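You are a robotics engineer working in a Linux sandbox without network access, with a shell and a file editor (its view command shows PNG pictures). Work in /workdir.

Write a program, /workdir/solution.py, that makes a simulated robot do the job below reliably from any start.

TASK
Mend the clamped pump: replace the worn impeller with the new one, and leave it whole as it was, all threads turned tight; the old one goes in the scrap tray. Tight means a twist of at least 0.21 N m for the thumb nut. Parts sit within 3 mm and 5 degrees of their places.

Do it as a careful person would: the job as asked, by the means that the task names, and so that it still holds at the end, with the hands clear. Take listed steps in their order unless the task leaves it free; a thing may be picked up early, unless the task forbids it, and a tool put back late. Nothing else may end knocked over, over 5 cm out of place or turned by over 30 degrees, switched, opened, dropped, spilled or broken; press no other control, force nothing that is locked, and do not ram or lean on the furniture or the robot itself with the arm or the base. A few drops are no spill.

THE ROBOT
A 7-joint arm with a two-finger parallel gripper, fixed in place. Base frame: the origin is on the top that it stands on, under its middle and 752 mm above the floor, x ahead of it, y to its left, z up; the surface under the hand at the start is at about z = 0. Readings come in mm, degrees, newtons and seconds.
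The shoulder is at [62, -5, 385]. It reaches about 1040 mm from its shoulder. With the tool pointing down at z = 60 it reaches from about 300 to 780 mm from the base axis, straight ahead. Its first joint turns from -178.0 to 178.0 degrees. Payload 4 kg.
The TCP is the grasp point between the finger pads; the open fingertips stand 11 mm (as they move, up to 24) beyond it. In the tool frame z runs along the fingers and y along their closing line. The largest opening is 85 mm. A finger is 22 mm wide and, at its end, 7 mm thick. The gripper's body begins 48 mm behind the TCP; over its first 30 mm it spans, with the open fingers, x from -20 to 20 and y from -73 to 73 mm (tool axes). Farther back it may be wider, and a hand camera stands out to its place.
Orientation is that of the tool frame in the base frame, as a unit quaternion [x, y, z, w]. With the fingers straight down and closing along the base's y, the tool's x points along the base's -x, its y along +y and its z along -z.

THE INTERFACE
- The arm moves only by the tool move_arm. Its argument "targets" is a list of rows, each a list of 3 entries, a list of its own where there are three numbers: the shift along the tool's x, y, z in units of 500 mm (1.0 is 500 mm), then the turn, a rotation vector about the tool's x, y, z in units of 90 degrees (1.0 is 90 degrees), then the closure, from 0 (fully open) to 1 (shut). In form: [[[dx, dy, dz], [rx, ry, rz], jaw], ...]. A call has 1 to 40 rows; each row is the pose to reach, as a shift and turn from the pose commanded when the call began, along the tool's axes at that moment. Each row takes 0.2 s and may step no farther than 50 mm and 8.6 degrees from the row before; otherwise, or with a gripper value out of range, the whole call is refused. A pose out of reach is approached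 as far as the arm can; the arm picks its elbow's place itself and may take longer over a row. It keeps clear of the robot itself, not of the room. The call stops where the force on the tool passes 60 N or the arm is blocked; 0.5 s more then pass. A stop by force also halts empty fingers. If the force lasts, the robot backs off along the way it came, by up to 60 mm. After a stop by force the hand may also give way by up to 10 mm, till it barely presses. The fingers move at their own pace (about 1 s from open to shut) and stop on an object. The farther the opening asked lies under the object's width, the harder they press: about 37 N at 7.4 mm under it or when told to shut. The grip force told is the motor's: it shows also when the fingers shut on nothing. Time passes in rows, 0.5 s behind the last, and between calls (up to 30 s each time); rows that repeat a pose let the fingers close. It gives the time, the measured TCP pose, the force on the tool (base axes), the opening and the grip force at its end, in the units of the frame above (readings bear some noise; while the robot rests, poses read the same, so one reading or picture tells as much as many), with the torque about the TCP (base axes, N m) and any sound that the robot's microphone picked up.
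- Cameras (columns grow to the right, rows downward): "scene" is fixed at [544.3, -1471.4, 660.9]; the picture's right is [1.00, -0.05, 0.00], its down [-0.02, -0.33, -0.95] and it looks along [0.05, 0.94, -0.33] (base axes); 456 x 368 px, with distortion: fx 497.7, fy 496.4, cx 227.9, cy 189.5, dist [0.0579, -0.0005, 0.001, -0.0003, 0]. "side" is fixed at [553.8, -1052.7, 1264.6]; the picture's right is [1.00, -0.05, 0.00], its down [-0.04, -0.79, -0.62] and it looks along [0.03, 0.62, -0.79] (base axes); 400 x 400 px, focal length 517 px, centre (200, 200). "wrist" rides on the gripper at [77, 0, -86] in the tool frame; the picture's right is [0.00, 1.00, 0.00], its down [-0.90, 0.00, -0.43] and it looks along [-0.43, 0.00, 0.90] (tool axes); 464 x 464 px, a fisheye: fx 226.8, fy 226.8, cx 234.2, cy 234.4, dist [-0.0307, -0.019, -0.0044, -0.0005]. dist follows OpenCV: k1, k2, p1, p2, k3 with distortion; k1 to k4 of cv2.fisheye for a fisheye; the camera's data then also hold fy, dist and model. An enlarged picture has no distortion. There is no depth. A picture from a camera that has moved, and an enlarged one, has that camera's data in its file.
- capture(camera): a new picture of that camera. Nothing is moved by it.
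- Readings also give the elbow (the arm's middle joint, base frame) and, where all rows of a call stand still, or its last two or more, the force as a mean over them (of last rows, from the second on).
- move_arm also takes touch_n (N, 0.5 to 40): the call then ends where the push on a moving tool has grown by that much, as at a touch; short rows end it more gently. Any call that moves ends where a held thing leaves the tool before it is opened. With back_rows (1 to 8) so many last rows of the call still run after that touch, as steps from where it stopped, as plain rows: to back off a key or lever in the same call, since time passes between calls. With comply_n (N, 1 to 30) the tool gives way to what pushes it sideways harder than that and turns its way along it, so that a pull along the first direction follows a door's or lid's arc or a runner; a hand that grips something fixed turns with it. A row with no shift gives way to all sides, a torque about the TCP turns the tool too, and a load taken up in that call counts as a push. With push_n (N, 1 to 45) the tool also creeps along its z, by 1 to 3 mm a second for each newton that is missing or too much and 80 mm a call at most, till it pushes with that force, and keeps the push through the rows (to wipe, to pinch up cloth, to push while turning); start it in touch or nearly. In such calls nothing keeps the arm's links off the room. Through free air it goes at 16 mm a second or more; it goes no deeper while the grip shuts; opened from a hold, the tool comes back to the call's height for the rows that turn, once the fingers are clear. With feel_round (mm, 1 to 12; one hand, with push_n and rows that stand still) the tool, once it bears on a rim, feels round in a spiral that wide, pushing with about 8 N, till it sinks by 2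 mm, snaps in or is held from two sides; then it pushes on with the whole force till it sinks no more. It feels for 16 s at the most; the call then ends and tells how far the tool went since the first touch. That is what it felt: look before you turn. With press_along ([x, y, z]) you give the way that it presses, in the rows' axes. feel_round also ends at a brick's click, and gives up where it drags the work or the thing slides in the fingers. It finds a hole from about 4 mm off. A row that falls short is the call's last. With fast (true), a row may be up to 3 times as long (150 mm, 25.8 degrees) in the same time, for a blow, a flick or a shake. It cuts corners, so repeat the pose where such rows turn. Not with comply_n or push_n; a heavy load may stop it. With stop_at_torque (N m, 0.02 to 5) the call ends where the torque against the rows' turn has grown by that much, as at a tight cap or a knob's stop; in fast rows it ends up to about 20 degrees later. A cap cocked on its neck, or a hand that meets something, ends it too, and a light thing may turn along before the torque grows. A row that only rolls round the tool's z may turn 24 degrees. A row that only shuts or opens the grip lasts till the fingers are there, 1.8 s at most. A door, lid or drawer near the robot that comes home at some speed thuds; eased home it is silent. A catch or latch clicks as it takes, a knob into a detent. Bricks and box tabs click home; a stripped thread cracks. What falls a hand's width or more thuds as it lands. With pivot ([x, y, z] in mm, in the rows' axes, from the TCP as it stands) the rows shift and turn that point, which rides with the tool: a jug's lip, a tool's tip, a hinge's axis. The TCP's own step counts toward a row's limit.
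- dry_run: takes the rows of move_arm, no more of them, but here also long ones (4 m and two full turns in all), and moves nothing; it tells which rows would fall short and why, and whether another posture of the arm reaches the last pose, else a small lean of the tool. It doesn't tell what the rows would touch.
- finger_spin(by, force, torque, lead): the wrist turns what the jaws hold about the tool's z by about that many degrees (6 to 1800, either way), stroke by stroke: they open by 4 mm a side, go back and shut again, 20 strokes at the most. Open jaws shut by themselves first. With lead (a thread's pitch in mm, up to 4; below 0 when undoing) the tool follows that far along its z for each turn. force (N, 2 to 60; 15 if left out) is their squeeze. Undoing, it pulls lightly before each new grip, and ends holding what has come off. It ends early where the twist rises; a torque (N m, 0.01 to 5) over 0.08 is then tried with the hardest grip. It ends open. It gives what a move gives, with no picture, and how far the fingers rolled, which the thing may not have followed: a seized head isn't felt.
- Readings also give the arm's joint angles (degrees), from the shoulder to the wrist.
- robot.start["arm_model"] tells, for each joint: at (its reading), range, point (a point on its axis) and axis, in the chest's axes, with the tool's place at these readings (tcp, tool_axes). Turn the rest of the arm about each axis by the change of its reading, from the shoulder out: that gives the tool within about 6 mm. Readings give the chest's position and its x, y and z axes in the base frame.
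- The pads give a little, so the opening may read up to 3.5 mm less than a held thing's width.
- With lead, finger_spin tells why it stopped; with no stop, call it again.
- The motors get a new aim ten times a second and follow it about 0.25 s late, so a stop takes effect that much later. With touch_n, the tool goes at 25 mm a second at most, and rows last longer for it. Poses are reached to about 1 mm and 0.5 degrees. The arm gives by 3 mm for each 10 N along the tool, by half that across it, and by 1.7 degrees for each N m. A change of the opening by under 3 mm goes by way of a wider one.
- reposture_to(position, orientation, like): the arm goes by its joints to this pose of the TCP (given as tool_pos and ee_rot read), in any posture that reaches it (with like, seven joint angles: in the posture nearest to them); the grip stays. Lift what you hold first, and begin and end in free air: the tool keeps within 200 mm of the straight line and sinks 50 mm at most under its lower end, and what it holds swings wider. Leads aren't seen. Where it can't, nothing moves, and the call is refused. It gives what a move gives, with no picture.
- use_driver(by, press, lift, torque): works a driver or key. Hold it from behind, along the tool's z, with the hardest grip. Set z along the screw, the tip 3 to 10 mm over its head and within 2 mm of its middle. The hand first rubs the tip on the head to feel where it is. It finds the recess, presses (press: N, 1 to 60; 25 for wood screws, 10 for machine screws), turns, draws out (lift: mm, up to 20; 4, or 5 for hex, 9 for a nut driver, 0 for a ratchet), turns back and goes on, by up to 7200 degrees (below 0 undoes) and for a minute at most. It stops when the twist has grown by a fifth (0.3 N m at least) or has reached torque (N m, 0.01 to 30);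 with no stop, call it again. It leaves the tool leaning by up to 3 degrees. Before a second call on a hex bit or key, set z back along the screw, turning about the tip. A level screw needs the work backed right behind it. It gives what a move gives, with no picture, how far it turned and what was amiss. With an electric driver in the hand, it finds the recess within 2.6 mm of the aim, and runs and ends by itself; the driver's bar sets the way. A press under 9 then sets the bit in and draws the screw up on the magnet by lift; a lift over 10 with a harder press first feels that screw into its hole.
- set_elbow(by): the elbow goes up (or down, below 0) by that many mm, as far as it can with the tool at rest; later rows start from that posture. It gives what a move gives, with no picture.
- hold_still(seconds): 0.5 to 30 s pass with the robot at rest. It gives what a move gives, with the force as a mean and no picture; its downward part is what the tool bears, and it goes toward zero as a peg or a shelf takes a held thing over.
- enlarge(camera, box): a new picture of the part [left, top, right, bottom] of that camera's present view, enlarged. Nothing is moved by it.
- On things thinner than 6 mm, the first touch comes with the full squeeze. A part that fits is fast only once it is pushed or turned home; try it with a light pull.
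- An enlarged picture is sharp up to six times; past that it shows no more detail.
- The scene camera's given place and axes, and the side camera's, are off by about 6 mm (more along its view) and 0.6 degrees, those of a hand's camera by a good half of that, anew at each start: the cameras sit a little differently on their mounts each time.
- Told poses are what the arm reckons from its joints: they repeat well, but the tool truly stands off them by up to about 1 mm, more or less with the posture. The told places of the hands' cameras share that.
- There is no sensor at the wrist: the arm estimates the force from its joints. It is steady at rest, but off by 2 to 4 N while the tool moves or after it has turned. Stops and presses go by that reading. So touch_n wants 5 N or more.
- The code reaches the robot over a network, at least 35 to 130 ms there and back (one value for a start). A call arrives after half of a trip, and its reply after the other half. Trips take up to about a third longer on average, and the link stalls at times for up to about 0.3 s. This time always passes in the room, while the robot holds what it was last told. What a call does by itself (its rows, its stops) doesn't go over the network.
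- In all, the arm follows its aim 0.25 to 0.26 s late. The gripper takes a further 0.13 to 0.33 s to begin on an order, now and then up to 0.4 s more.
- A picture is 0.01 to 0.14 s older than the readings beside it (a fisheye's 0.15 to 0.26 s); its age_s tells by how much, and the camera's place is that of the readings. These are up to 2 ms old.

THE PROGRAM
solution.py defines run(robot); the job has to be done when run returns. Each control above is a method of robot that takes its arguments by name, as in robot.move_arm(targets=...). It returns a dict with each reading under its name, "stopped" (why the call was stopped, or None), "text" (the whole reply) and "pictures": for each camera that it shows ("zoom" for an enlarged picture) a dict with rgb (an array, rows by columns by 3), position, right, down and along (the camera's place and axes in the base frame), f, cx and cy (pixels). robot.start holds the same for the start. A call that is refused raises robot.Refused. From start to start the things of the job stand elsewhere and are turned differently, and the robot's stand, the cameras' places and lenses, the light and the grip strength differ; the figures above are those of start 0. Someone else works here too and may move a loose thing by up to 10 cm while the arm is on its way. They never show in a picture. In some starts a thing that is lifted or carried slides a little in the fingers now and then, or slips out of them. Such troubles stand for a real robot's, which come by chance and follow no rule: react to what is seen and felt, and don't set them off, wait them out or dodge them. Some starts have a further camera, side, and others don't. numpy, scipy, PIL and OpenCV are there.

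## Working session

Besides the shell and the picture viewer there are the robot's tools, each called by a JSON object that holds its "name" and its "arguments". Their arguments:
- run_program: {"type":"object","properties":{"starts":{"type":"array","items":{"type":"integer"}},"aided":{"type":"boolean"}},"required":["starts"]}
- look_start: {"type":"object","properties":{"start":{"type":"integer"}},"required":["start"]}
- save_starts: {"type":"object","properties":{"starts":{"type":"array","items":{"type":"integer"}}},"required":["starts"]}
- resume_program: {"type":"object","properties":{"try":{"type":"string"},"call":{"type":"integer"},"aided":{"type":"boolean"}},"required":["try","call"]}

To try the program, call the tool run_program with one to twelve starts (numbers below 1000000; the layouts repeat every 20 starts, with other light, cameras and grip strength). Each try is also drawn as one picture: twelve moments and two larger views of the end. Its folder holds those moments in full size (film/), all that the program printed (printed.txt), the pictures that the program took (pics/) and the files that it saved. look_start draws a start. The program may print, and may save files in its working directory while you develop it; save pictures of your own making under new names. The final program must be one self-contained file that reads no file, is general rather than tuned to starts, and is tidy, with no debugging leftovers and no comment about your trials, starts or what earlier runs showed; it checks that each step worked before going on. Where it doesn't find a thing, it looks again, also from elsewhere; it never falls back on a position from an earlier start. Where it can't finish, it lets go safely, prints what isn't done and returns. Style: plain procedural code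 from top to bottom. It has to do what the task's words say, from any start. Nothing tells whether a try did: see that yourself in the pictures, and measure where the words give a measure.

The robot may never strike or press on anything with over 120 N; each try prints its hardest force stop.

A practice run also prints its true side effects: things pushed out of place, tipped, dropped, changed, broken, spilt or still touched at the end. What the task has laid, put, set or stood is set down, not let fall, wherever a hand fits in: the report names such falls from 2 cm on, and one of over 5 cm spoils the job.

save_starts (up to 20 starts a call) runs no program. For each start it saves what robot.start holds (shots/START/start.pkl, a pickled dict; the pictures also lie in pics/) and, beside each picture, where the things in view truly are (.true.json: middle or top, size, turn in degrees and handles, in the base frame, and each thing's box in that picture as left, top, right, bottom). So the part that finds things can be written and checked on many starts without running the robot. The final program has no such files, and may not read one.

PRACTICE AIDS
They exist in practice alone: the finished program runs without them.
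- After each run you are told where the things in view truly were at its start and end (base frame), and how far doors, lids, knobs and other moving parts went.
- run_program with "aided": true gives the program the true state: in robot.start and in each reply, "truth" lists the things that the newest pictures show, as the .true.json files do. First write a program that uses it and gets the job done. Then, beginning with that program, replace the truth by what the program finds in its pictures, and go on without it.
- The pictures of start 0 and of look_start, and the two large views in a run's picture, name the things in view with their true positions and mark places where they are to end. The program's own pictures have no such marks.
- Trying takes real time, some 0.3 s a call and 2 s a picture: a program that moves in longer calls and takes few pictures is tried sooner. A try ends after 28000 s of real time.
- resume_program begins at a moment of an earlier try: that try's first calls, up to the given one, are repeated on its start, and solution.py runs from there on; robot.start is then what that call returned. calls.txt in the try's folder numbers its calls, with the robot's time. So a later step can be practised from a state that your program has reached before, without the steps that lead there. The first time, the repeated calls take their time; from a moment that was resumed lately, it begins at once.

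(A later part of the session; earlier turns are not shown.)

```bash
    """Measure how the held part now sits in the fingers; tell whether it could be made out."""
    kind = KIND[state["held"]]
    rest()
    outline, guess = OUTLINE[kind], compose(tool(), state["grip"])
    picture = close_up(kind, guess)
    pose = search(picture, outline, guess, 6, yawed(guess[1], kind) if kind != "cover" else [guess[1]])
    pose, quality = refine(picture, outline, pose, np.array([3, 3, 3, 4, 4, 4]))
    if quality < 0.7:
        for pivot in (8, -8, 16, -16, 25, -25):
            tipped = turn(pivot * tool()[1].apply([0, 1, 0])) * guess[1]
            trial = search(picture, outline, guess, 10, yawed(tipped, kind) if kind != "cover" else [tipped])
            trial = refine(picture, outline, trial, np.array([4, 4, 4, 5, 5, 5]), (2.0, 1.2, 0.8, 0.5))
            pose, quality = max((pose, quality), trial, key=lambda result: result[1])
    if quality < 0.5:
        return False
    state["grip"] = compose(invert(tool()), pose)
    return True


def hand_for(place, heading):
    """The pose of the hand, with about this heading, that stands the held part upright at the place."""
    rotation = facing(heading)
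    rotation = turn(-tilt_of((rotation * state["grip"][1]).apply(UP))) * rotation
    return place - rotation.apply(state["grip"][0]), rotation


def aligned_hand(pose, period):
    """The least twisted pose of the hand that puts the held part at a pose that repeats by period."""
    ahead = azimuth(pose[0])
    yaw = tilt_and_yaw(hand_for(pose[0], ahead)[1] * state["grip"][1])[1]
    return hand_for(pose[0], ahead + wrap(tilt_and_yaw(pose[1])[1] - yaw, period))


def set_down(place, heading):
    """From over the place, stand the held part there and let go, if it comes to bear at that height."""
    name = state["held"]
    check_grip()
    hand = hand_for(place, heading)
    move(within_reach(raised(hand, 45)))
    if lower(hand, 7, past=6, near=2) > 4.5:
        rise(30)
        return False
    yaw = tilt_and_yaw(compose(tool(), state["grip"])[1])[1]
    let_go()
    note_place(name, (place, turn(yaw * UP)))
    rise(45, 15.0)
    return True


def park(name):
    """Stand the held part on a free spot of the mat."""
    for attempt in range(4):
        spot = free_spot(name)
        travel(raised(hand_for(spot, azimuth(spot)), 60))
        lift_elbow()
        if set_down(spot, azimuth(spot)):
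            return
        state["places"][f"obstacle {attempt}"] = spot, turn(0 * UP)
    raise Stuck(f"the {name} could not be set down")


def fetch(name):
    """End up holding the part with the hand upright, moving it to a better place first if need be."""
    for _ in range(3):
        if state["held"] == name or pick_up(name):
            return
        park(name)
    raise Stuck(f"the {name} could not be gripped from above")


EOF
cat > 6_job.py <<'EOF'
# ---------------------------------------------------------------- taking the pump apart

def spiral(pose, axis, angle, climb):
    """Poses that turn the hand about a vertical axis and lift it by climb on the way."""
    upright = tilt_angle(pose[1]) > 179.9 and level_distance(pose[0], axis) < 0.01
    count = int(abs(angle) / (22.0 if upright else 8.0)) + 1
    turns = [(share, turn(share * angle * UP)) for share in np.arange(1, count + 1) / count]
    return [(axis + spin.apply(pose[0] - axis) + share * climb * UP, spin * pose[1]) for share, spin in turns]


def roll(angle, first_jaw, end):
    """Set the fingers, roll the hand about its own axis by the angle, and go on to the end pose."""
    start = state["aim"]
    count = int(abs(angle) / 23.0) + 1
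    path = [(start[0], start[1] * turn(-share * angle * UP)) for share in np.arange(count + 1) / count]
    path += line(path[-1], end, 10.0)
    if not follow(path, [first_jaw] * len(path), loaded=first_jaw == 1.0):
        raise Stuck("the hand was stopped while turning a nut")


def nut_hand(name, z, twist):
    """The pose of the hand on a nut whose foot is at this height of its stud."""
    return at_height(stud(name), z + GRIP_Z["nut"]), facing(azimuth(stud(name)) + twist)


def draw_off(name, clear_z):
    """Lift the held part gently until its foot is at this height."""
    for _ in range(4):
        goal = raised(state["aim"], clear_z - compose(tool(), state["grip"])[0][2])
        if follow(line(state["aim"], goal, 5.0), touch_n=25):
            return
    raise Stuck(f"the {name} does not come off")


def unscrew(name):
    """Turn a nut off its stud, pulling lightly after each stroke to feel whether it is free."""
    z, opened = COVER_TOP_Z, jaw_for(GRIP_WIDTH["nut"] + 11)
    state["jaw"] = opened
    hand = nut_hand(name, z, -STROKE / 2)
    travel(raised(hand, 35))
    settle(raised(hand, 18))
    if lower(hand, 10, past=0) > 2.0:
        raise Stuck(f"the fingers do not fit round the {name}")
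    for _ in range(16):
        z += PITCH * STROKE / 360
        hand = nut_hand(name, z, STROKE / 2)
        roll(STROKE, 1.0, raised(hand, 4))
        if not has_width_of(name):
            raise Slipped
        if tool()[0][2] - hand[0][2] > 2.4:
            state["held"] = name
            state["grip"] = compose(invert(hand), (at_height(stud(name), z), turn(0 * UP)))
            draw_off(name, STUD_TOP_Z + 12)
            return
        follow([hand], loaded=True)
        roll(-STROKE, opened, nut_hand(name, z, -STROKE / 2))
    raise Stuck(f"the {name} does not come off its thread")


def lift_off(name, pose, heading):
    """Grip the cover or the impeller where it sits on the pump and lift it clear of the studs."""
    kind = KIND[name]
    state["jaw"] = jaw_for(GRIP_WIDTH[kind] + 16)
    hand = pose[0] + GRIP_Z[kind] * UP, facing(heading)
    travel((at_height(hand[0], 265), hand[1]))
    lift_elbow()
    settle(raised(hand, 18))
    if lower(hand, 10, past=0) > 2.0 or not take_hold(name, pose):
        raise Stuck(f"the {name} could not be gripped on the pump")
    draw_off(name, STUD_TOP_Z + 10 if kind == "cover" else SHAFT_TOP_Z + 8)


def remove_nut(name):
    unscrew(name)
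    park(name)


def remove_cover(name):
    pump = state["pump"]
    ahead = azimuth(pump[0])
    lift_off(name, pump, ahead + wrap(tilt_and_yaw(pump[1])[1] + 90 - ahead, 180))
    park(name)


def measure_shaft():
    """Look straight down into the worn impeller's bore to learn how the hexagonal shaft is turned."""
    pump = state["pump"]
    state["jaw"] = jaw_for(50)
    for twist in (0, 50, -50):
        travel(viewpoint(pump[0], 262, twist, 65))
        rest()
        pose = fit_upright(close_up("seal", pump, 5), "impeller", pump, 5)
        if pose is not None:
            state["shaft"] = pump[0], pose[1]
            return
    raise Stuck("the worn impeller was not seen on its shaft")


def tray_is_at(picture, tray):
    inside = level_grid(31 * UP, 1.0, 0.05) * [72, 57, 1]
    points = tray[0] + inside @ tray[1].as_matrix().T
    masks = colours(picture)
    return sample(picture, masks["mat"], points).mean() < 0.01 < sample(picture, masks["red"], points).mean()


def scrap(name):
    """Stand the held part in the tray, toward its far side if the tray is close to the robot."""
    tray = state["places"]["tray"]
    for _ in range(5):
        spots = tray[0] + tray[1].apply([[x, y, 0] for x in (0, -15, 15, -30, 30) for y in (0, -16, 16)])
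        place = max(spots, key=lambda spot: min(level_distance(spot, SHOULDER), 310)
                    - max(level_distance(spot, SHOULDER), 680) + min(level_distance(spot, state["pump"][0]), 170))
        hand = best_hand(place + (GRIP_Z[KIND[name]] - FINGERTIP) * UP, azimuth(place) + np.arange(-90, 91, 15),
                         35, ["tray"], (0, 4, 8, 12, 16, 22, 30))
        travel(raised(hand, 60))
        lift_elbow()
        rest()
        if tray_is_at(wide_view(), tray) and lower(hand, 7, past=8, near=2) < 16:
            let_go()
            note_place(name, (place, turn(0 * UP)))
            rise(60, 15.0)
            return
        rise(50)
        tray = look_for("tray")
    raise Stuck(f"the {name} could not be put in the tray")


def remove_impeller(name):
    measure_shaft()
    lift_off(name, state["shaft"], azimuth(state["shaft"][0]))
    scrap(name)


# ---------------------------------------------------------------- putting it together

def nudges():
    """Level offsets to try in turn when a part doesn't go on."""
    return [0 * UP] * 2 + [size * direction(angle) for size in (1.1, 2.2) for angle in (0, 180, 90, 270)]


def slide_on(name, hand_at, top_z, seat_z, force):
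    """Lower the held part over shaft or studs until its foot is at seat_z. hand_at gives the hand there."""
    travel(raised(hand_at(), STUD_TOP_Z + 25 - seat_z))
    lift_elbow()
    move(raised(hand_at(), top_z + 9 - seat_z))
    for nudge in nudges():
        check_grip()
        hand = hand_at()
        hand = hand[0] + hand[1].apply(nudge), hand[1]
        settle(raised(hand, top_z + 4 - seat_z))
        if abs(lower(hand, force, past=5, near=1.5)) < 2.0:
            return
        move(raised(hand, top_z + 7 - seat_z), 5.0)
    raise Stuck(f"the {name} does not go on")


def sits_at(kind, pose):
    """Whether the camera sees a part of this kind seated at the pose."""
    rest()
    seen = fit_upright(close_up(kind, pose), kind, pose, 6)
    return seen is not None and level_distance(seen[0], pose[0]) < 1.2


def fit_impeller(name):
    fetch(name)
    slide_on(name, lambda: aligned_hand(state["shaft"], 60), SHAFT_TOP_Z, DECK_Z, 15)
    let_go()
    rise(40)
    if not sits_at("impeller", state["shaft"]):
        raise Stuck("the new impeller is not seated")


def fit_cover(name):
    fetch(name)
    slide_on(name, lambda: aligned_hand(state["pump"], 180), STUD_TOP_Z, DECK_Z, 15)
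    let_go()
    rise(35)
    if not sits_at("cover", state["pump"]):
        raise Stuck("the cover is not seated")


def fit_nut(name):
    fetch(name)
    axis, opened = at_height(stud(name), THREAD_Z), jaw_for(GRIP_WIDTH["nut"] + 11)
    slide_on(name, lambda: hand_for(axis, azimuth(axis) + STROKE / 2), STUD_TOP_Z, THREAD_Z, 10)
    pressed = raised(state["aim"], -1.5)
    follow([pressed] + spiral(pressed, axis, -STROKE, -PITCH * STROKE / 360), loaded=True)
    state["held"] = None
    z = THREAD_Z - PITCH * STROKE / 360
    while z - PITCH * STROKE / 360 > COVER_TOP_Z + 0.3:
        roll(STROKE, opened, nut_hand(name, z, STROKE / 2))
        z -= PITCH * STROKE / 360
        hand = nut_hand(name, z, -STROKE / 2)
        roll(-STROKE, 1.0, raised(hand, 3))
        follow([hand], loaded=True)
    roll(STROKE / 2, opened, nut_hand(name, z, 0))
    for _ in range(3):
        reply = use("finger_spin", by=720, lead=PITCH, force=15, torque=TIGHT_TORQUE)
        if reply["stopped"]:
            break
    state["jaw"] = opened
    rise(30)
    sits_at("nut", (at_height(axis, COVER_TOP_Z), turn(0 * UP)))


# ---------------------------------------------------------------- the job

def begin(robot):
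    state.clear()
    state.update(robot=robot, reading=robot.start, jaw=0.0, held=None, places={}, mount_error=np.zeros(6),
                 cells=level_grid(0 * UP, MAP_HALF, CELL), layers=np.arange(0.0, TALLEST, 20.0))
    state["aim"] = tool()
    state["first_picture"] = labelled(robot.start["pictures"]["wrist"])
    state["filled"] = np.ones((len(state["layers"]), *state["cells"].shape[:2]), bool)
    for picture in robot.start["pictures"].values():
        carve(picture)


def run(robot):
    begin(robot)
    find_pump()
    look_for("new impeller")
    look_for("tray")
    remove_nut("first nut")
    remove_nut("second nut")
    remove_cover("cover")
    remove_impeller("worn impeller")
    fit_impeller("new impeller")
    fit_cover("cover")
    fit_nut("first nut")
    fit_nut("second nut")
EOF
cd ../dev; cat > trace.py <<'EOF'


# ==== development tracing
import pickle as _pk, time as _time, sys as _sys
np.set_printoptions(precision=2, suppress=True, linewidth=200)
_T = {'n': 0, 'depth': 0, 't0': _time.time(), 'truth': None, 'fits': []}
def _fmt(v):
    if isinstance(v, Rotation):
        up = UP if v.apply(UP)[2] > 0 else -UP
        t, y = tilt_and_yaw(v, up); return f"<{'u' if up[2]>0 else 'd'} {y:.1f} t{t[0]:.1f},{t[1]:.1f}>"
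    if isinstance(v, dict): return f"pic{v.get('n','')}"
    if isinstance(v, np.ndarray): return '[' + ' '.join(f'{x:.1f}' for x in v.ravel()) + ']' if v.size < 8 else 'arr'
    if isinstance(v, (tuple, list)): return '(' + ' '.join(_fmt(x) for x in v) + ')' if len(v) < 5 else f'list{len(v)}'
    if isinstance(v, (float, np.floating)): return f'{v:.2f}'
    return 'fn' if callable(v) else str(v)
def _wrapf(name, enter=False, save=False):
    if name not in globals(): return
    f = globals()[name]
    def g(*a, **k):
        if save:
            _pk.dump({k_: v for k_, v in state.items() if k_ != 'robot'}, open(f"state_{_T['n']}.pkl", 'wb'))
        if enter: print(f"> {name} {_fmt(a)} #{_T['n']} t={state['reading']['t']} real={_time.time()-_T['t0']:.0f}")
        try: r = f(*a, **k)
        except Exception as e:
            if enter: print(f"! {name} {type(e).__name__} {e}")
            raise
        if r is not None: print(f"= {name} {_fmt(a) if not enter else ''} -> {_fmt(r)}")
        if name == 'check_grip':
            print('= grip', _fmt(state['grip']), 'part', _fmt(compose(tool(), state['grip'])), _truth(state['held']))
        if name == 'calibrate': print('= mount', state['mount_error'], _fmt(state['pump']))
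        return r
    globals()[name] = g
def _truth(name):
    return [(t['name'], t['centre'], t['yaw'], t.get('tilt')) for t in _T['truth'] or [] if name and name.split()[-1] in t['name'] and 'centre' in t]
class _Robot:
    def __init__(s, r): s.r = r; s.start = r.start; s.Refused = r.Refused
    def __getattr__(s, n):
        def g(**k):
            r = getattr(s.r, n)(**k); _T['n'] += 1
            if r.get('pictures'):
                _T['truth'] = r.get('truth')
                for p in r['pictures'].values(): p['n'] = _T['n']
            if 'tool_pos' in r:
                extra = [l for l in r['text'].split('\n') if not l.startswith(('t:', 'tool_pos', 'ee_rot', 'ft_force', 'wrist_t', 'finger_gap', 'gripper_f', 'joint', 'chest', 'elbow', 'mean force'))]
                extra = ' | '.join(extra).replace("the force on the tool changed by as much as was asked; the commanded pose now lies on the row's line, as far along as the tool got", 'touch')
                print(f"   #{_T['n']} {n[:6]}{len(k.get('targets', []))} t={r['t']} {_fmt((np.array(r['tool_pos']), Rotation.from_quat(r['ee_rot'])))} F{_fmt(np.array(r['ft_force']))} Tz{r['wrist_torque'][2]} g{r['finger_gap']}/{r['gripper_force']:.0f} q{np.round(r['joint angles']).astype(int).tolist()} ez{r['elbow'][2]:.0f} {extra}")
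            return r
        return g
def _install():
    for n in ('find_pump remove_nut remove_cover remove_impeller fit_impeller fit_cover fit_nut recover tighten turn_upright').split(): _wrapf(n, True, True)
    for n in ('look_for pick_up park unscrew lift_off scrap slide_on set_down draw_off start_thread run_down give_up').split(): _wrapf(n, True)
    for n in ('sight_pump calibrate fit_upright check_grip lower sits_at free_spot tray_in tray_is_at take_hold').split(): _wrapf(n)
    f = refine
    def g(picture, outline, pose, *a, **k):
        r = f(picture, outline, pose, *a, **k)
        kind = ([n for n, o in OUTLINE.items() if o is outline] + ['?'])[0]
        print(f"  . refine pic{picture.get('n')} {kind} {_fmt(r)}")
        _pk.dump((picture, kind, pose, r, _sys._getframe(1).f_code.co_name, _T['truth']), open(f"fit_{picture.get('n', 0):04d}.pkl", 'wb'))
        return r
    globals()['refine'] = g
_run = run
def run(robot):
    _install()
    try: _run(_Robot(robot))
    finally: print('real time', round(_time.time() - _T['t0']), '\n' + ' ' * 3000)
def _resume(robot, file, n):
    _install(); _T['n'] = n
    state.update(_pk.load(open(file, 'rb'))); state['robot'] = _Robot(robot)
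EOF
cat > build.sh <<'EOF'
# build.sh [final | extra-file]
cd /workdir; cat src/[0-9]*.py > solution.py
if [ "$1" != final ]; then cat dev/trace.py $1 >> solution.py; fi
python3 -c "import runpy; runpy.run_path('/workdir/solution.py')"
EOF
bash build.sh; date
```

```text
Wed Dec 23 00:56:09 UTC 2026
```

{"name": "run_program", "arguments": {"starts": [1,15], "aided": true}}

```text
start 1: the program crashed; ended at 0 s after 2 calls; force stops 0; side effects: none; picture: runs/007_start1/film.png
truly, at the start (base frame, mm): new impeller middle [676.0, -303.0, 12.0], turned -18.0 degrees; strainer cover middle [484.0, -180.0, 196.0], turned -45.0 degrees; thumb nut middle [446.0, -142.0, 212.0], turned -45.0 degrees; thumb nut middle [523.0, -219.0, 212.0], turned -45.0 degrees; scrap tray top [283.0, 71.0, 4.0], turned -45.0 degrees; submersible pump middle [533.0, 277.0, 140.0], turned -41.0 degrees
truly, at the end (base frame, mm): new impeller middle [676.0, -303.0, 12.0], turned -18.0 degrees; strainer cover middle [484.0, -180.0, 196.0], turned -45.0 degrees; thumb nut middle [446.0, -142.0, 212.0], turned -45.0 degrees; thumb nut middle [523.0, -219.0, 212.0], turned -45.0 degrees; scrap tray top [283.0, 71.0, 4.0], turned -45.0 degrees; submersible pump middle [533.0, 277.0, 140.0], turned -41.0 degrees
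                                                                                                                                                                                                                                                                                                                                                                                                                                                                                                                                                                                                                                                                                                                                                                                                                                                                                                                                                                                                                                                                                                                                                                                                                                                                                                                                                                                                                                                                                                      
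Traceback (most recent call last):
  File "solution.py", line 1301, in run
    try: _run(_Robot(robot))
         ~~~~^^^^^^^^^^^^^^^
  File "solution.py", line 1227, in run
    find_pump()
    ~~~~~~~~~^^
  File "solution.py", line 1260, in g
    try: r = f(*a, **k)
             ~^^^^^^^^^
  File "solution.py", line 791, in find_pump
    pose = sight_pump()
  File "solution.py", line 1260, in g
    try: r = f(*a, **k)
             ~^^^^^^^^^
  File "solution.py", line 782, in sight_pump
    pose = search(picture, OUTLINE["cover"], guess, 15, near)
  File "solution.py", line 275, in search
    trial = middle - rotation.apply(top), rotation
                     ~~~~~~~~~~~~~~^^^^^
  File "scipy/spatial/transform/_rotation.pyx", line 2579, in scipy.spatial.transform._rotation.Rotation.apply
IndexError: tuple index out of range

start 15: the program crashed; ended at 10 s after 6 calls; force stops 0; side effects: none; picture: runs/007_start15/film.png
truly, at the start (base frame, mm): new impeller middle [654.0, -497.0, 12.0], turned 128.0 degrees; strainer cover middle [590.0, -216.0, 196.0], turned -45.0 degrees; thumb nut middle [552.0, -177.0, 212.0], turned -45.0 degrees; thumb nut middle [629.0, -254.0, 212.0], turned -45.0 degrees; scrap tray top [389.0, 35.0, 4.0], turned -45.0 degrees
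truly, at the end (base frame, mm): new impeller middle [654.0, -497.0, 12.0], turned 128.0 degrees; strainer cover middle [590.0, -216.0, 196.0], turned -45.0 degrees; thumb nut middle [552.0, -177.0, 212.0], turned -45.0 degrees; thumb nut middle [629.0, -254.0, 212.0], turned -45.0 degrees; scrap tray top [389.0, 35.0, 4.0], turned -45.0 degrees; submersible pump middle [639.0, 242.0, 140.0], turned -41.0 degrees; scrap tray middle [389.0, 35.0, 18.0], turned -45.0 degrees
                                                                                                                                                                                                                                                                                                                                                                                                                                                                                                                                                                                                                                                                                                                                                                                                                                                                                                                                                                                                                                                                                                                                                                                                                                                                                                                                                                                                                                                                                                      
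Traceback (most recent call last):
  File "solution.py", line 1301, in run
    try: _run(_Robot(robot))
         ~~~~^^^^^^^^^^^^^^^
  File "solution.py", line 1227, in run
    find_pump()
    ~~~~~~~~~^^
  File "solution.py", line 1260, in g
    try: r = f(*a, **k)
             ~^^^^^^^^^
  File "solution.py", line 798, in find_pump
    pose = sight_pump()
  File "solution.py", line 1260, in g
    try: r = f(*a, **k)
             ~^^^^^^^^^
  File "solution.py", line 782, in sight_pump
    pose = search(picture, OUTLINE["cover"], guess, 15, near)
  File "solution.py", line 275, in search
    trial = middle - rotation.apply(top), rotation
                     ~~~~~~~~~~~~~~^^^^^
  File "scipy/spatial/transform/_rotation.pyx", line 2579, in scipy.spatial.transform._rotation.Rotation.apply
IndexError: tuple index out of range
```

```bash
cd /workdir; cat src/1_head.py src/2_vision.py
```

```text
"""Replace the worn impeller of the clamped pump.

Lengths are in mm, angles in degrees. A pose is a pair (position, rotation) in the base frame.
A part's origin is the middle of its underside. The hand's heading is the direction of its
camera side, and its twist is that heading counted from the arm's own direction.
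"""
import cv2
import numpy as np
from scipy import ndimage
from scipy.optimize import least_squares
from scipy.spatial.transform import Rotation

UP = np.array([0.0, 0.0, 1.0])

# The robot.
SHOULDER = np.array([60.0, 0.0, 385.0])
UPPER_ARM, FOREARM, HAND = 421.0, 314.0, 310.0
REACH = 718.0
FINGERTIP = 24.0
CAMERA_OUT = 77.0
MAX_TWIST = 125.0
STAND_LOW, STAND_HIGH, STAND_TOP = np.array([-100.0, -165.0]), np.array([125.0, 215.0]), 105.0

# The pump: heights over the bench, and the distance of each stud from the shaft.
DECK_Z, SHAFT_TOP_Z, COVER_TOP_Z, THREAD_Z, STUD_TOP_Z = 172.0, 192.0, 204.0, 210.0, 215.0
STUD_OUT = 54.0
PITCH = 1.0
STROKE = 220.0
TIGHT_TORQUE = 0.35

# The parts: outer radius, height, width between the pads, and the TCP's height over the foot.
RADIUS = {"nut": 14.0, "impeller": 28.0, "cover": 64.0}
HEIGHT = {"nut": 16.0, "impeller": 24.0, "cover": 47.0}
GRIP_WIDTH = {"nut": 27.7, "impeller": 19.6, "cover": 10.0}
GRIP_Z = {"nut": 27.0, "impeller": 38.5, "cover": 58.0}
KIND = {"first nut": "nut", "second nut": "nut", "cover": "cover",
        "worn impeller": "impeller", "new impeller": "impeller"}

# The map of the bench: cell size, half width, and the height of the tallest things on it.
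CELL, MAP_HALF, TALLEST = 10.0, 1100.0, 290.0

LIGHT, WARMTH = 0, 1

state = {}


class Slipped(Exception):
    """The held part has left the fingers."""


class Stuck(Exception):
    """A step can't be done."""


# ---------------------------------------------------------------- geometry

def wrap(angle, period=360.0):
    return (angle + period / 2) % period - period / 2


def direction(angle):
    a = np.radians(angle)
    return np.stack([np.cos(a), np.sin(a), 0 * a], -1)


def bearing(vector):
    return np.degrees(np.arctan2(vector[1], vector[0]))


def level_distance(a, b):
    return np.linalg.norm((np.asarray(a) - b)[..., :2], axis=-1)


def at_height(point, z):
    return np.array([point[0], point[1], z], float)


def turn(vector):
    return Rotation.from_rotvec(np.asarray(vector, float), degrees=True)


def facing(heading, lean=0.0):
    """The hand pointing down; a positive lean swings the fingers toward the camera side."""
    return turn(heading * UP) * turn([180, 0, 0]) * turn([0, lean, 0])


def tilt_of(axis):
    """The rotation vector that takes the vertical to this axis."""
    cross = np.cross(UP, axis)
    size = np.linalg.norm(cross)
    return cross / max(size, 1e-9) * np.degrees(np.arctan2(size, axis[2]))


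def tilt_and_yaw(rotation, up=UP):
    tilt = tilt_of(rotation.apply(up))
    return tilt, bearing((turn(-tilt) * rotation).apply([1, 0, 0]))


def tilt_angle(rotation):
    return np.linalg.norm(tilt_of(rotation.apply(UP)))


def compose(a, b):
    return a[0] + a[1].apply(b[0]), a[1] * b[1]


def invert(pose):
    return -pose[1].inv().apply(pose[0]), pose[1].inv()


# ---------------------------------------------------------------- cameras

def project(picture, points):
    """Pixel indices of points; those that the camera can't see land far outside."""
    offset = np.asarray(points, float) - picture["position"]
    x, y, z = offset @ picture["right"], offset @ picture["down"], offset @ picture["along"]
    across = np.hypot(x, y) + 1e-9
    angle = np.arctan2(across, z)
    k = picture.get("dist")
    if picture.get("model") == "fisheye":
        a2 = np.minimum(angle, 1.2) ** 2
        radius = angle * (1 + a2 * (k[0] + a2 * (k[1] + a2 * (k[2] + a2 * k[3]))))
    else:
        radius = np.tan(np.minimum(angle, 1.2))
        if k is not None:
            r2 = np.minimum(radius, 1.0) ** 2
            radius = radius * (1 + r2 * (k[0] + r2 * k[1]))
    radius = np.where(angle < 1.2, radius, 50.0)
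    u = picture["cx"] + picture["f"] * radius * x / across
    v = picture["cy"] + picture.get("fy", picture["f"]) * radius * y / across
    return np.stack([u, v], -1) - 0.5


def remounted(picture, error):
    """The picture with its camera shifted and turned by a mounting error in its own axes."""
    axes = np.stack([picture["right"], picture["down"], picture["along"]], 1)
    right, down, along = (axes @ turn(error[3:6]).as_matrix()).T
    return dict(picture, position=picture["position"] + axes @ error[:3],
                right=right, down=down, along=along)


def sample(picture, image, points):
    """The values of an image of this camera at a two-dimensional array of points."""
    pixels = project(picture, points).astype(np.float32)
    return cv2.remap(image.astype(np.float32), pixels[..., 0], pixels[..., 1], cv2.INTER_LINEAR)


def level_grid(centre, half, step):
    ticks = np.arange(-half, half + step / 2, step)
    x, y = np.meshgrid(ticks, ticks, indexing="ij")
    return np.stack([x, y, 0 * x], -1) + centre


def disc(radius):
    size = 2 * int(round(radius)) + 1
    return cv2.getStructuringElement(cv2.MORPH_ELLIPSE, (size, size))


def colours(picture):
    """Masks of the green mat, brass, the red tray and white paper."""
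    hsv = cv2.cvtColor(cv2.GaussianBlur(picture["rgb"], (0, 0), 0.7), cv2.COLOR_RGB2HSV)
    hue, saturation, value = hsv[..., 0] * 2.0, hsv[..., 1] / 255.0, hsv[..., 2] / 1.0
    green = (hue > 105) & (hue < 180) & (saturation > 0.15) & (value > 30)
    usual = np.median(value[green]) if green.any() else 110.0
    return {"mat": green & (value > 0.45 * usual),
            "brass": (hue > 18) & (hue < 80) & (saturation > 0.3) & (value > 0.2 * usual),
            "red": ((hue < 14) | (hue > 335)) & (saturation > 0.35) & (value > 0.25 * usual),
            "paper": (saturation < 0.25) & (value > 1.15 * usual) & ~green}


def channels(picture):
    """The picture's light and its warmth, which is red less blue."""
    rgb = picture["rgb"].astype(np.float32) + 15.0
    return [rgb.mean(2), rgb[..., 0] - rgb[..., 2]]


# ---------------------------------------------------------------- outlines of the parts
# An outline has one row for each edge point: its place (3), its outward normal (3), its channel,
# its sign (1: falls outward, -1: rises, 0: either), and how far the edge lies below the point
# where the wall under it faces the camera.

def edge_rows(points, normals, channel, sign, wall=0.0):
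    return np.column_stack([points, normals, np.tile([channel, sign, wall], (len(points), 1))])


def circle_edge(radius, z, count, channel, sign, wall=0.0, x=0.0):
    normals = direction(np.arange(count) * 360.0 / count)
    return edge_rows(normals * radius + [x, 0, z], normals, channel, sign, wall)


def straight_edge(normal_angle, distance, spots, z, channel, sign):
    normal, along = direction(normal_angle), direction(normal_angle + 90.0)
    points = [normal * distance + along * spot + z * UP for spot in spots]
    return edge_rows(points, [normal] * len(spots), channel, sign)


def cover_outline():
    rows = [circle_edge(3.35, 32, 24, LIGHT, -1, x=x) for x in (-STUD_OUT, STUD_OUT)]
    spots = np.array([26.0, 29.0, 32.0, 35.0])
    for angle in np.arange(15.0, 360.0, 30.0):
        rows += [straight_edge(angle - 90, 1.45, spots, 32.2, LIGHT, 1),
                 straight_edge(angle + 90, 1.45, -spots, 32.2, LIGHT, 1),
                 straight_edge(angle, 37.1, [-0.4, 0.4], 32.2, LIGHT, 1),
                 straight_edge(angle, 23.9, [-0.4, 0.4], 32.2, LIGHT, -1)]
    return np.vstack(rows)


def impeller_outline():
    rows = [circle_edge(28, 3, 60, WARMTH, 0, wall=3), circle_edge(9, 24, 24, LIGHT, 0)]
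    for angle in np.arange(30.0, 360.0, 60.0):
        rows.append(straight_edge(angle, 5.15, np.linspace(-2.2, 2.2, 9), 24, LIGHT, -1))
    return np.vstack(rows)


OUTLINE = {
    "cover": cover_outline(),
    "impeller": impeller_outline(),
    "nut": np.vstack([circle_edge(3.3, 16, 36, LIGHT, -1), circle_edge(12.5, 16, 48, LIGHT, 0),
                      circle_edge(13.7, 14.8, 47, WARMTH, 1, wall=9)]),
    "seal": np.vstack([circle_edge(34.55, 0, 60, WARMTH, 1), circle_edge(33.35, 0, 60, WARMTH, -1)]),
}


# ---------------------------------------------------------------- fitting outlines to pictures

def behind_fingers(picture, points):
    position, rotation = picture["tool"]
    rays = points + np.linspace(0, 0.7, 36)[:, None, None] * (picture["position"] - points)
    x, y, z = np.moveaxis((rays - position) @ rotation.as_matrix(), -1, 0)
    beside = abs(y) - picture["gap"] / 2
    pads = (abs(x) < 12.5) & (beside > -1.2) & (beside < 16) & (z < FINGERTIP + 1)
    links = (abs(x) < 20) & (beside > 0) & (beside < 14 - z) & (z < -10)
    return (pads | links | ((abs(x) < 38) & (abs(y) < 75) & (z < -48))).any(0)


def visible_edges(picture, outline, pose):
    """The rows of the outline that this camera sees when the part is at the pose."""
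    rows = outline.copy()
    eye = pose[1].inv().apply(picture["position"] - pose[0])
    rows[:, 2] -= rows[:, 8] * (((eye - rows[:, :3]) * rows[:, 3:6]).sum(1) > 0)
    points = pose[0] + pose[1].apply(rows[:, :3])
    pixels = project(picture, points)
    inside = ((pixels > 4) & (pixels < np.array(picture["rgb"].shape[1::-1]) - 5)).all(1)
    return rows[inside & ~behind_fingers(picture, points)]


def edge_pixels(picture, rows, pose):
    """Where the edge points fall in the picture, and their outward normals there."""
    points = pose[0] + pose[1].apply(rows[:, :3])
    pixels = project(picture, points)
    along = project(picture, points + 0.1 * pose[1].apply(np.cross(UP, rows[:, 3:6]))) - pixels
    along /= np.linalg.norm(along, axis=1)[:, None] + 1e-12
    return pixels, np.column_stack([-along[:, 1], along[:, 0]])


def pixels_per_mm(picture, point):
    return picture["f"] / np.linalg.norm(point - picture["position"])


def search(picture, outline, pose, reach, rotations):
    """Slide the outline level by up to reach, in each rotation, to where edges agree with it best."""
    top = outline[:, 2].max() * UP
    middle = pose[0] + pose[1].apply(top)
    shrink = min(1.0, 2.2 / pixels_per_mm(picture, middle))
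    span = int(reach * pixels_per_mm(picture, middle) * shrink) + 1
    images = [cv2.resize(image, None, fx=shrink, fy=shrink, interpolation=cv2.INTER_AREA)
              for image in channels(picture)]
    fields = []
    for image in images:
        slope = np.stack(np.gradient(cv2.GaussianBlur(image, (0, 0), 0.9))[::-1], -1)
        slope /= (np.linalg.norm(slope, axis=2) + 0.03 * images[LIGHT])[..., None]
        fields.append(np.pad(slope, ((span, span + 1), (span, span + 1), (0, 0))))
    best = (-1.0, np.zeros(2), pose[1])
    for rotation in rotations:
        trial = middle - rotation.apply(top), rotation
        rows = visible_edges(picture, outline, trial)
        if len(rows) < 20:
            continue
        pixels, normals = edge_pixels(picture, rows, trial)
        corners = np.rint((pixels + 0.5) * shrink - 0.5).astype(int)
        score = np.zeros((2 * span + 1, 2 * span + 1), np.float32)
        for (u, v), normal, row in zip(corners, normals.astype(np.float32), rows):
            window = fields[int(row[6])][v:v + 2 * span + 1, u:u + 2 * span + 1]
            agreement = window[..., 0] * normal[0] + window[..., 1] * normal[1]
            score += -float(row[7]) * agreement if row[7] else abs(agreement)
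        _, top, _, spot = cv2.minMaxLoc(score / len(rows))
        if top > best[0]:
            best = (top, (np.array(spot) - span) / shrink, rotation)
    goal, moved = project(picture, middle) + best[1], middle.copy()
    for _ in range(3):
        here = project(picture, moved)
        slopes = (project(picture, moved + np.eye(3)[:2]) - here).T
        moved[:2] += np.linalg.lstsq(slopes, goal - here, rcond=None)[0]
    return moved - best[2].apply(top), best[2]


def find_edges(picture, outline, pose, width):
    """Edges within width of the outline: their rows, pixels, normals, and the share found."""
    rows = visible_edges(picture, outline, pose)
    if len(rows) < 20:
        return rows[:0], np.zeros((0, 2)), np.zeros((0, 2)), 0.0
    pixels, normals = edge_pixels(picture, rows, pose)
    span = max(2.0, width * pixels_per_mm(picture, pose[0]))
    steps = np.arange(-np.ceil(span) - 3, np.ceil(span) + 3.1, 0.25)
    lines = (pixels[:, None] + steps[:, None] * normals[:, None]).astype(np.float32)
    light, warmth = [cv2.remap(cv2.GaussianBlur(image, (0, 0), 0.8), lines[..., 0], lines[..., 1],
                               cv2.INTER_CUBIC, borderMode=cv2.BORDER_REPLICATE)
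                     for image in channels(picture)]
    profiles = np.where(rows[:, 6:7] == LIGHT, light, warmth) / light.mean(1, keepdims=True)
    fall = -4 * ndimage.gaussian_filter1d(profiles, 3, axis=1, order=1, mode="nearest")
    fall = np.where(rows[:, 7:8] == 0, abs(fall), fall * rows[:, 7:8])
    peaks = (fall == ndimage.maximum_filter1d(fall, 3, axis=1)) & (abs(steps) <= span)
    merit = peaks * (fall > 0.012) * np.sqrt(abs(fall)) * np.exp(-(steps / span) ** 2)
    found = merit.max(1) > 0
    hits = lines[np.arange(len(rows)), merit.argmax(1)]
    return rows[found], hits[found], normals[found], found.mean()


def edge_errors(picture, edges, pose):
    rows, hits, normals, _ = edges
    pixels = project(picture, pose[0] + rows[:, :3] @ pose[1].as_matrix().T)
    return ((pixels - hits) * normals).sum(1) / pixels_per_mm(picture, pose[0])


def softened(errors, scale):
    """Residuals whose squares grow only slowly for stray edges."""
    return np.sign(errors) * np.sqrt(np.log1p((errors / scale) ** 2))


def refine(picture, outline, pose, doubt, widths=(1.5, 0.8, 0.5)):
    """Fit a pose to the picture; doubt tells how far its x, y, z and turns about them may be off.

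    Returns the pose and the share of the outline that lies on edges.
    """
    top = outline[:, 2].max() * UP
    scale = max(0.15, 0.4 / pixels_per_mm(picture, pose[0]))

    def changed(change):
        rotation = turn(change[3:] * doubt[3:]) * pose[1]
        return pose[0] + change[:3] * doubt[:3] + pose[1].apply(top) - rotation.apply(top), rotation

    def residuals(change, edges, width):
        errors = edge_errors(picture, edges, changed(change))
        return np.append(softened(errors, max(scale, width / 3)), change)

    change = np.zeros(6)
    for width in widths:
        edges = find_edges(picture, outline, changed(change), width)
        if len(edges[0]) < 15:
            return pose, 0.0
        change = least_squares(residuals, change, args=(edges, width), max_nfev=15).x
    errors = edge_errors(picture, edges, changed(change))
    return changed(change), edges[3] * np.mean(abs(errors) < 1.7 * scale)
```

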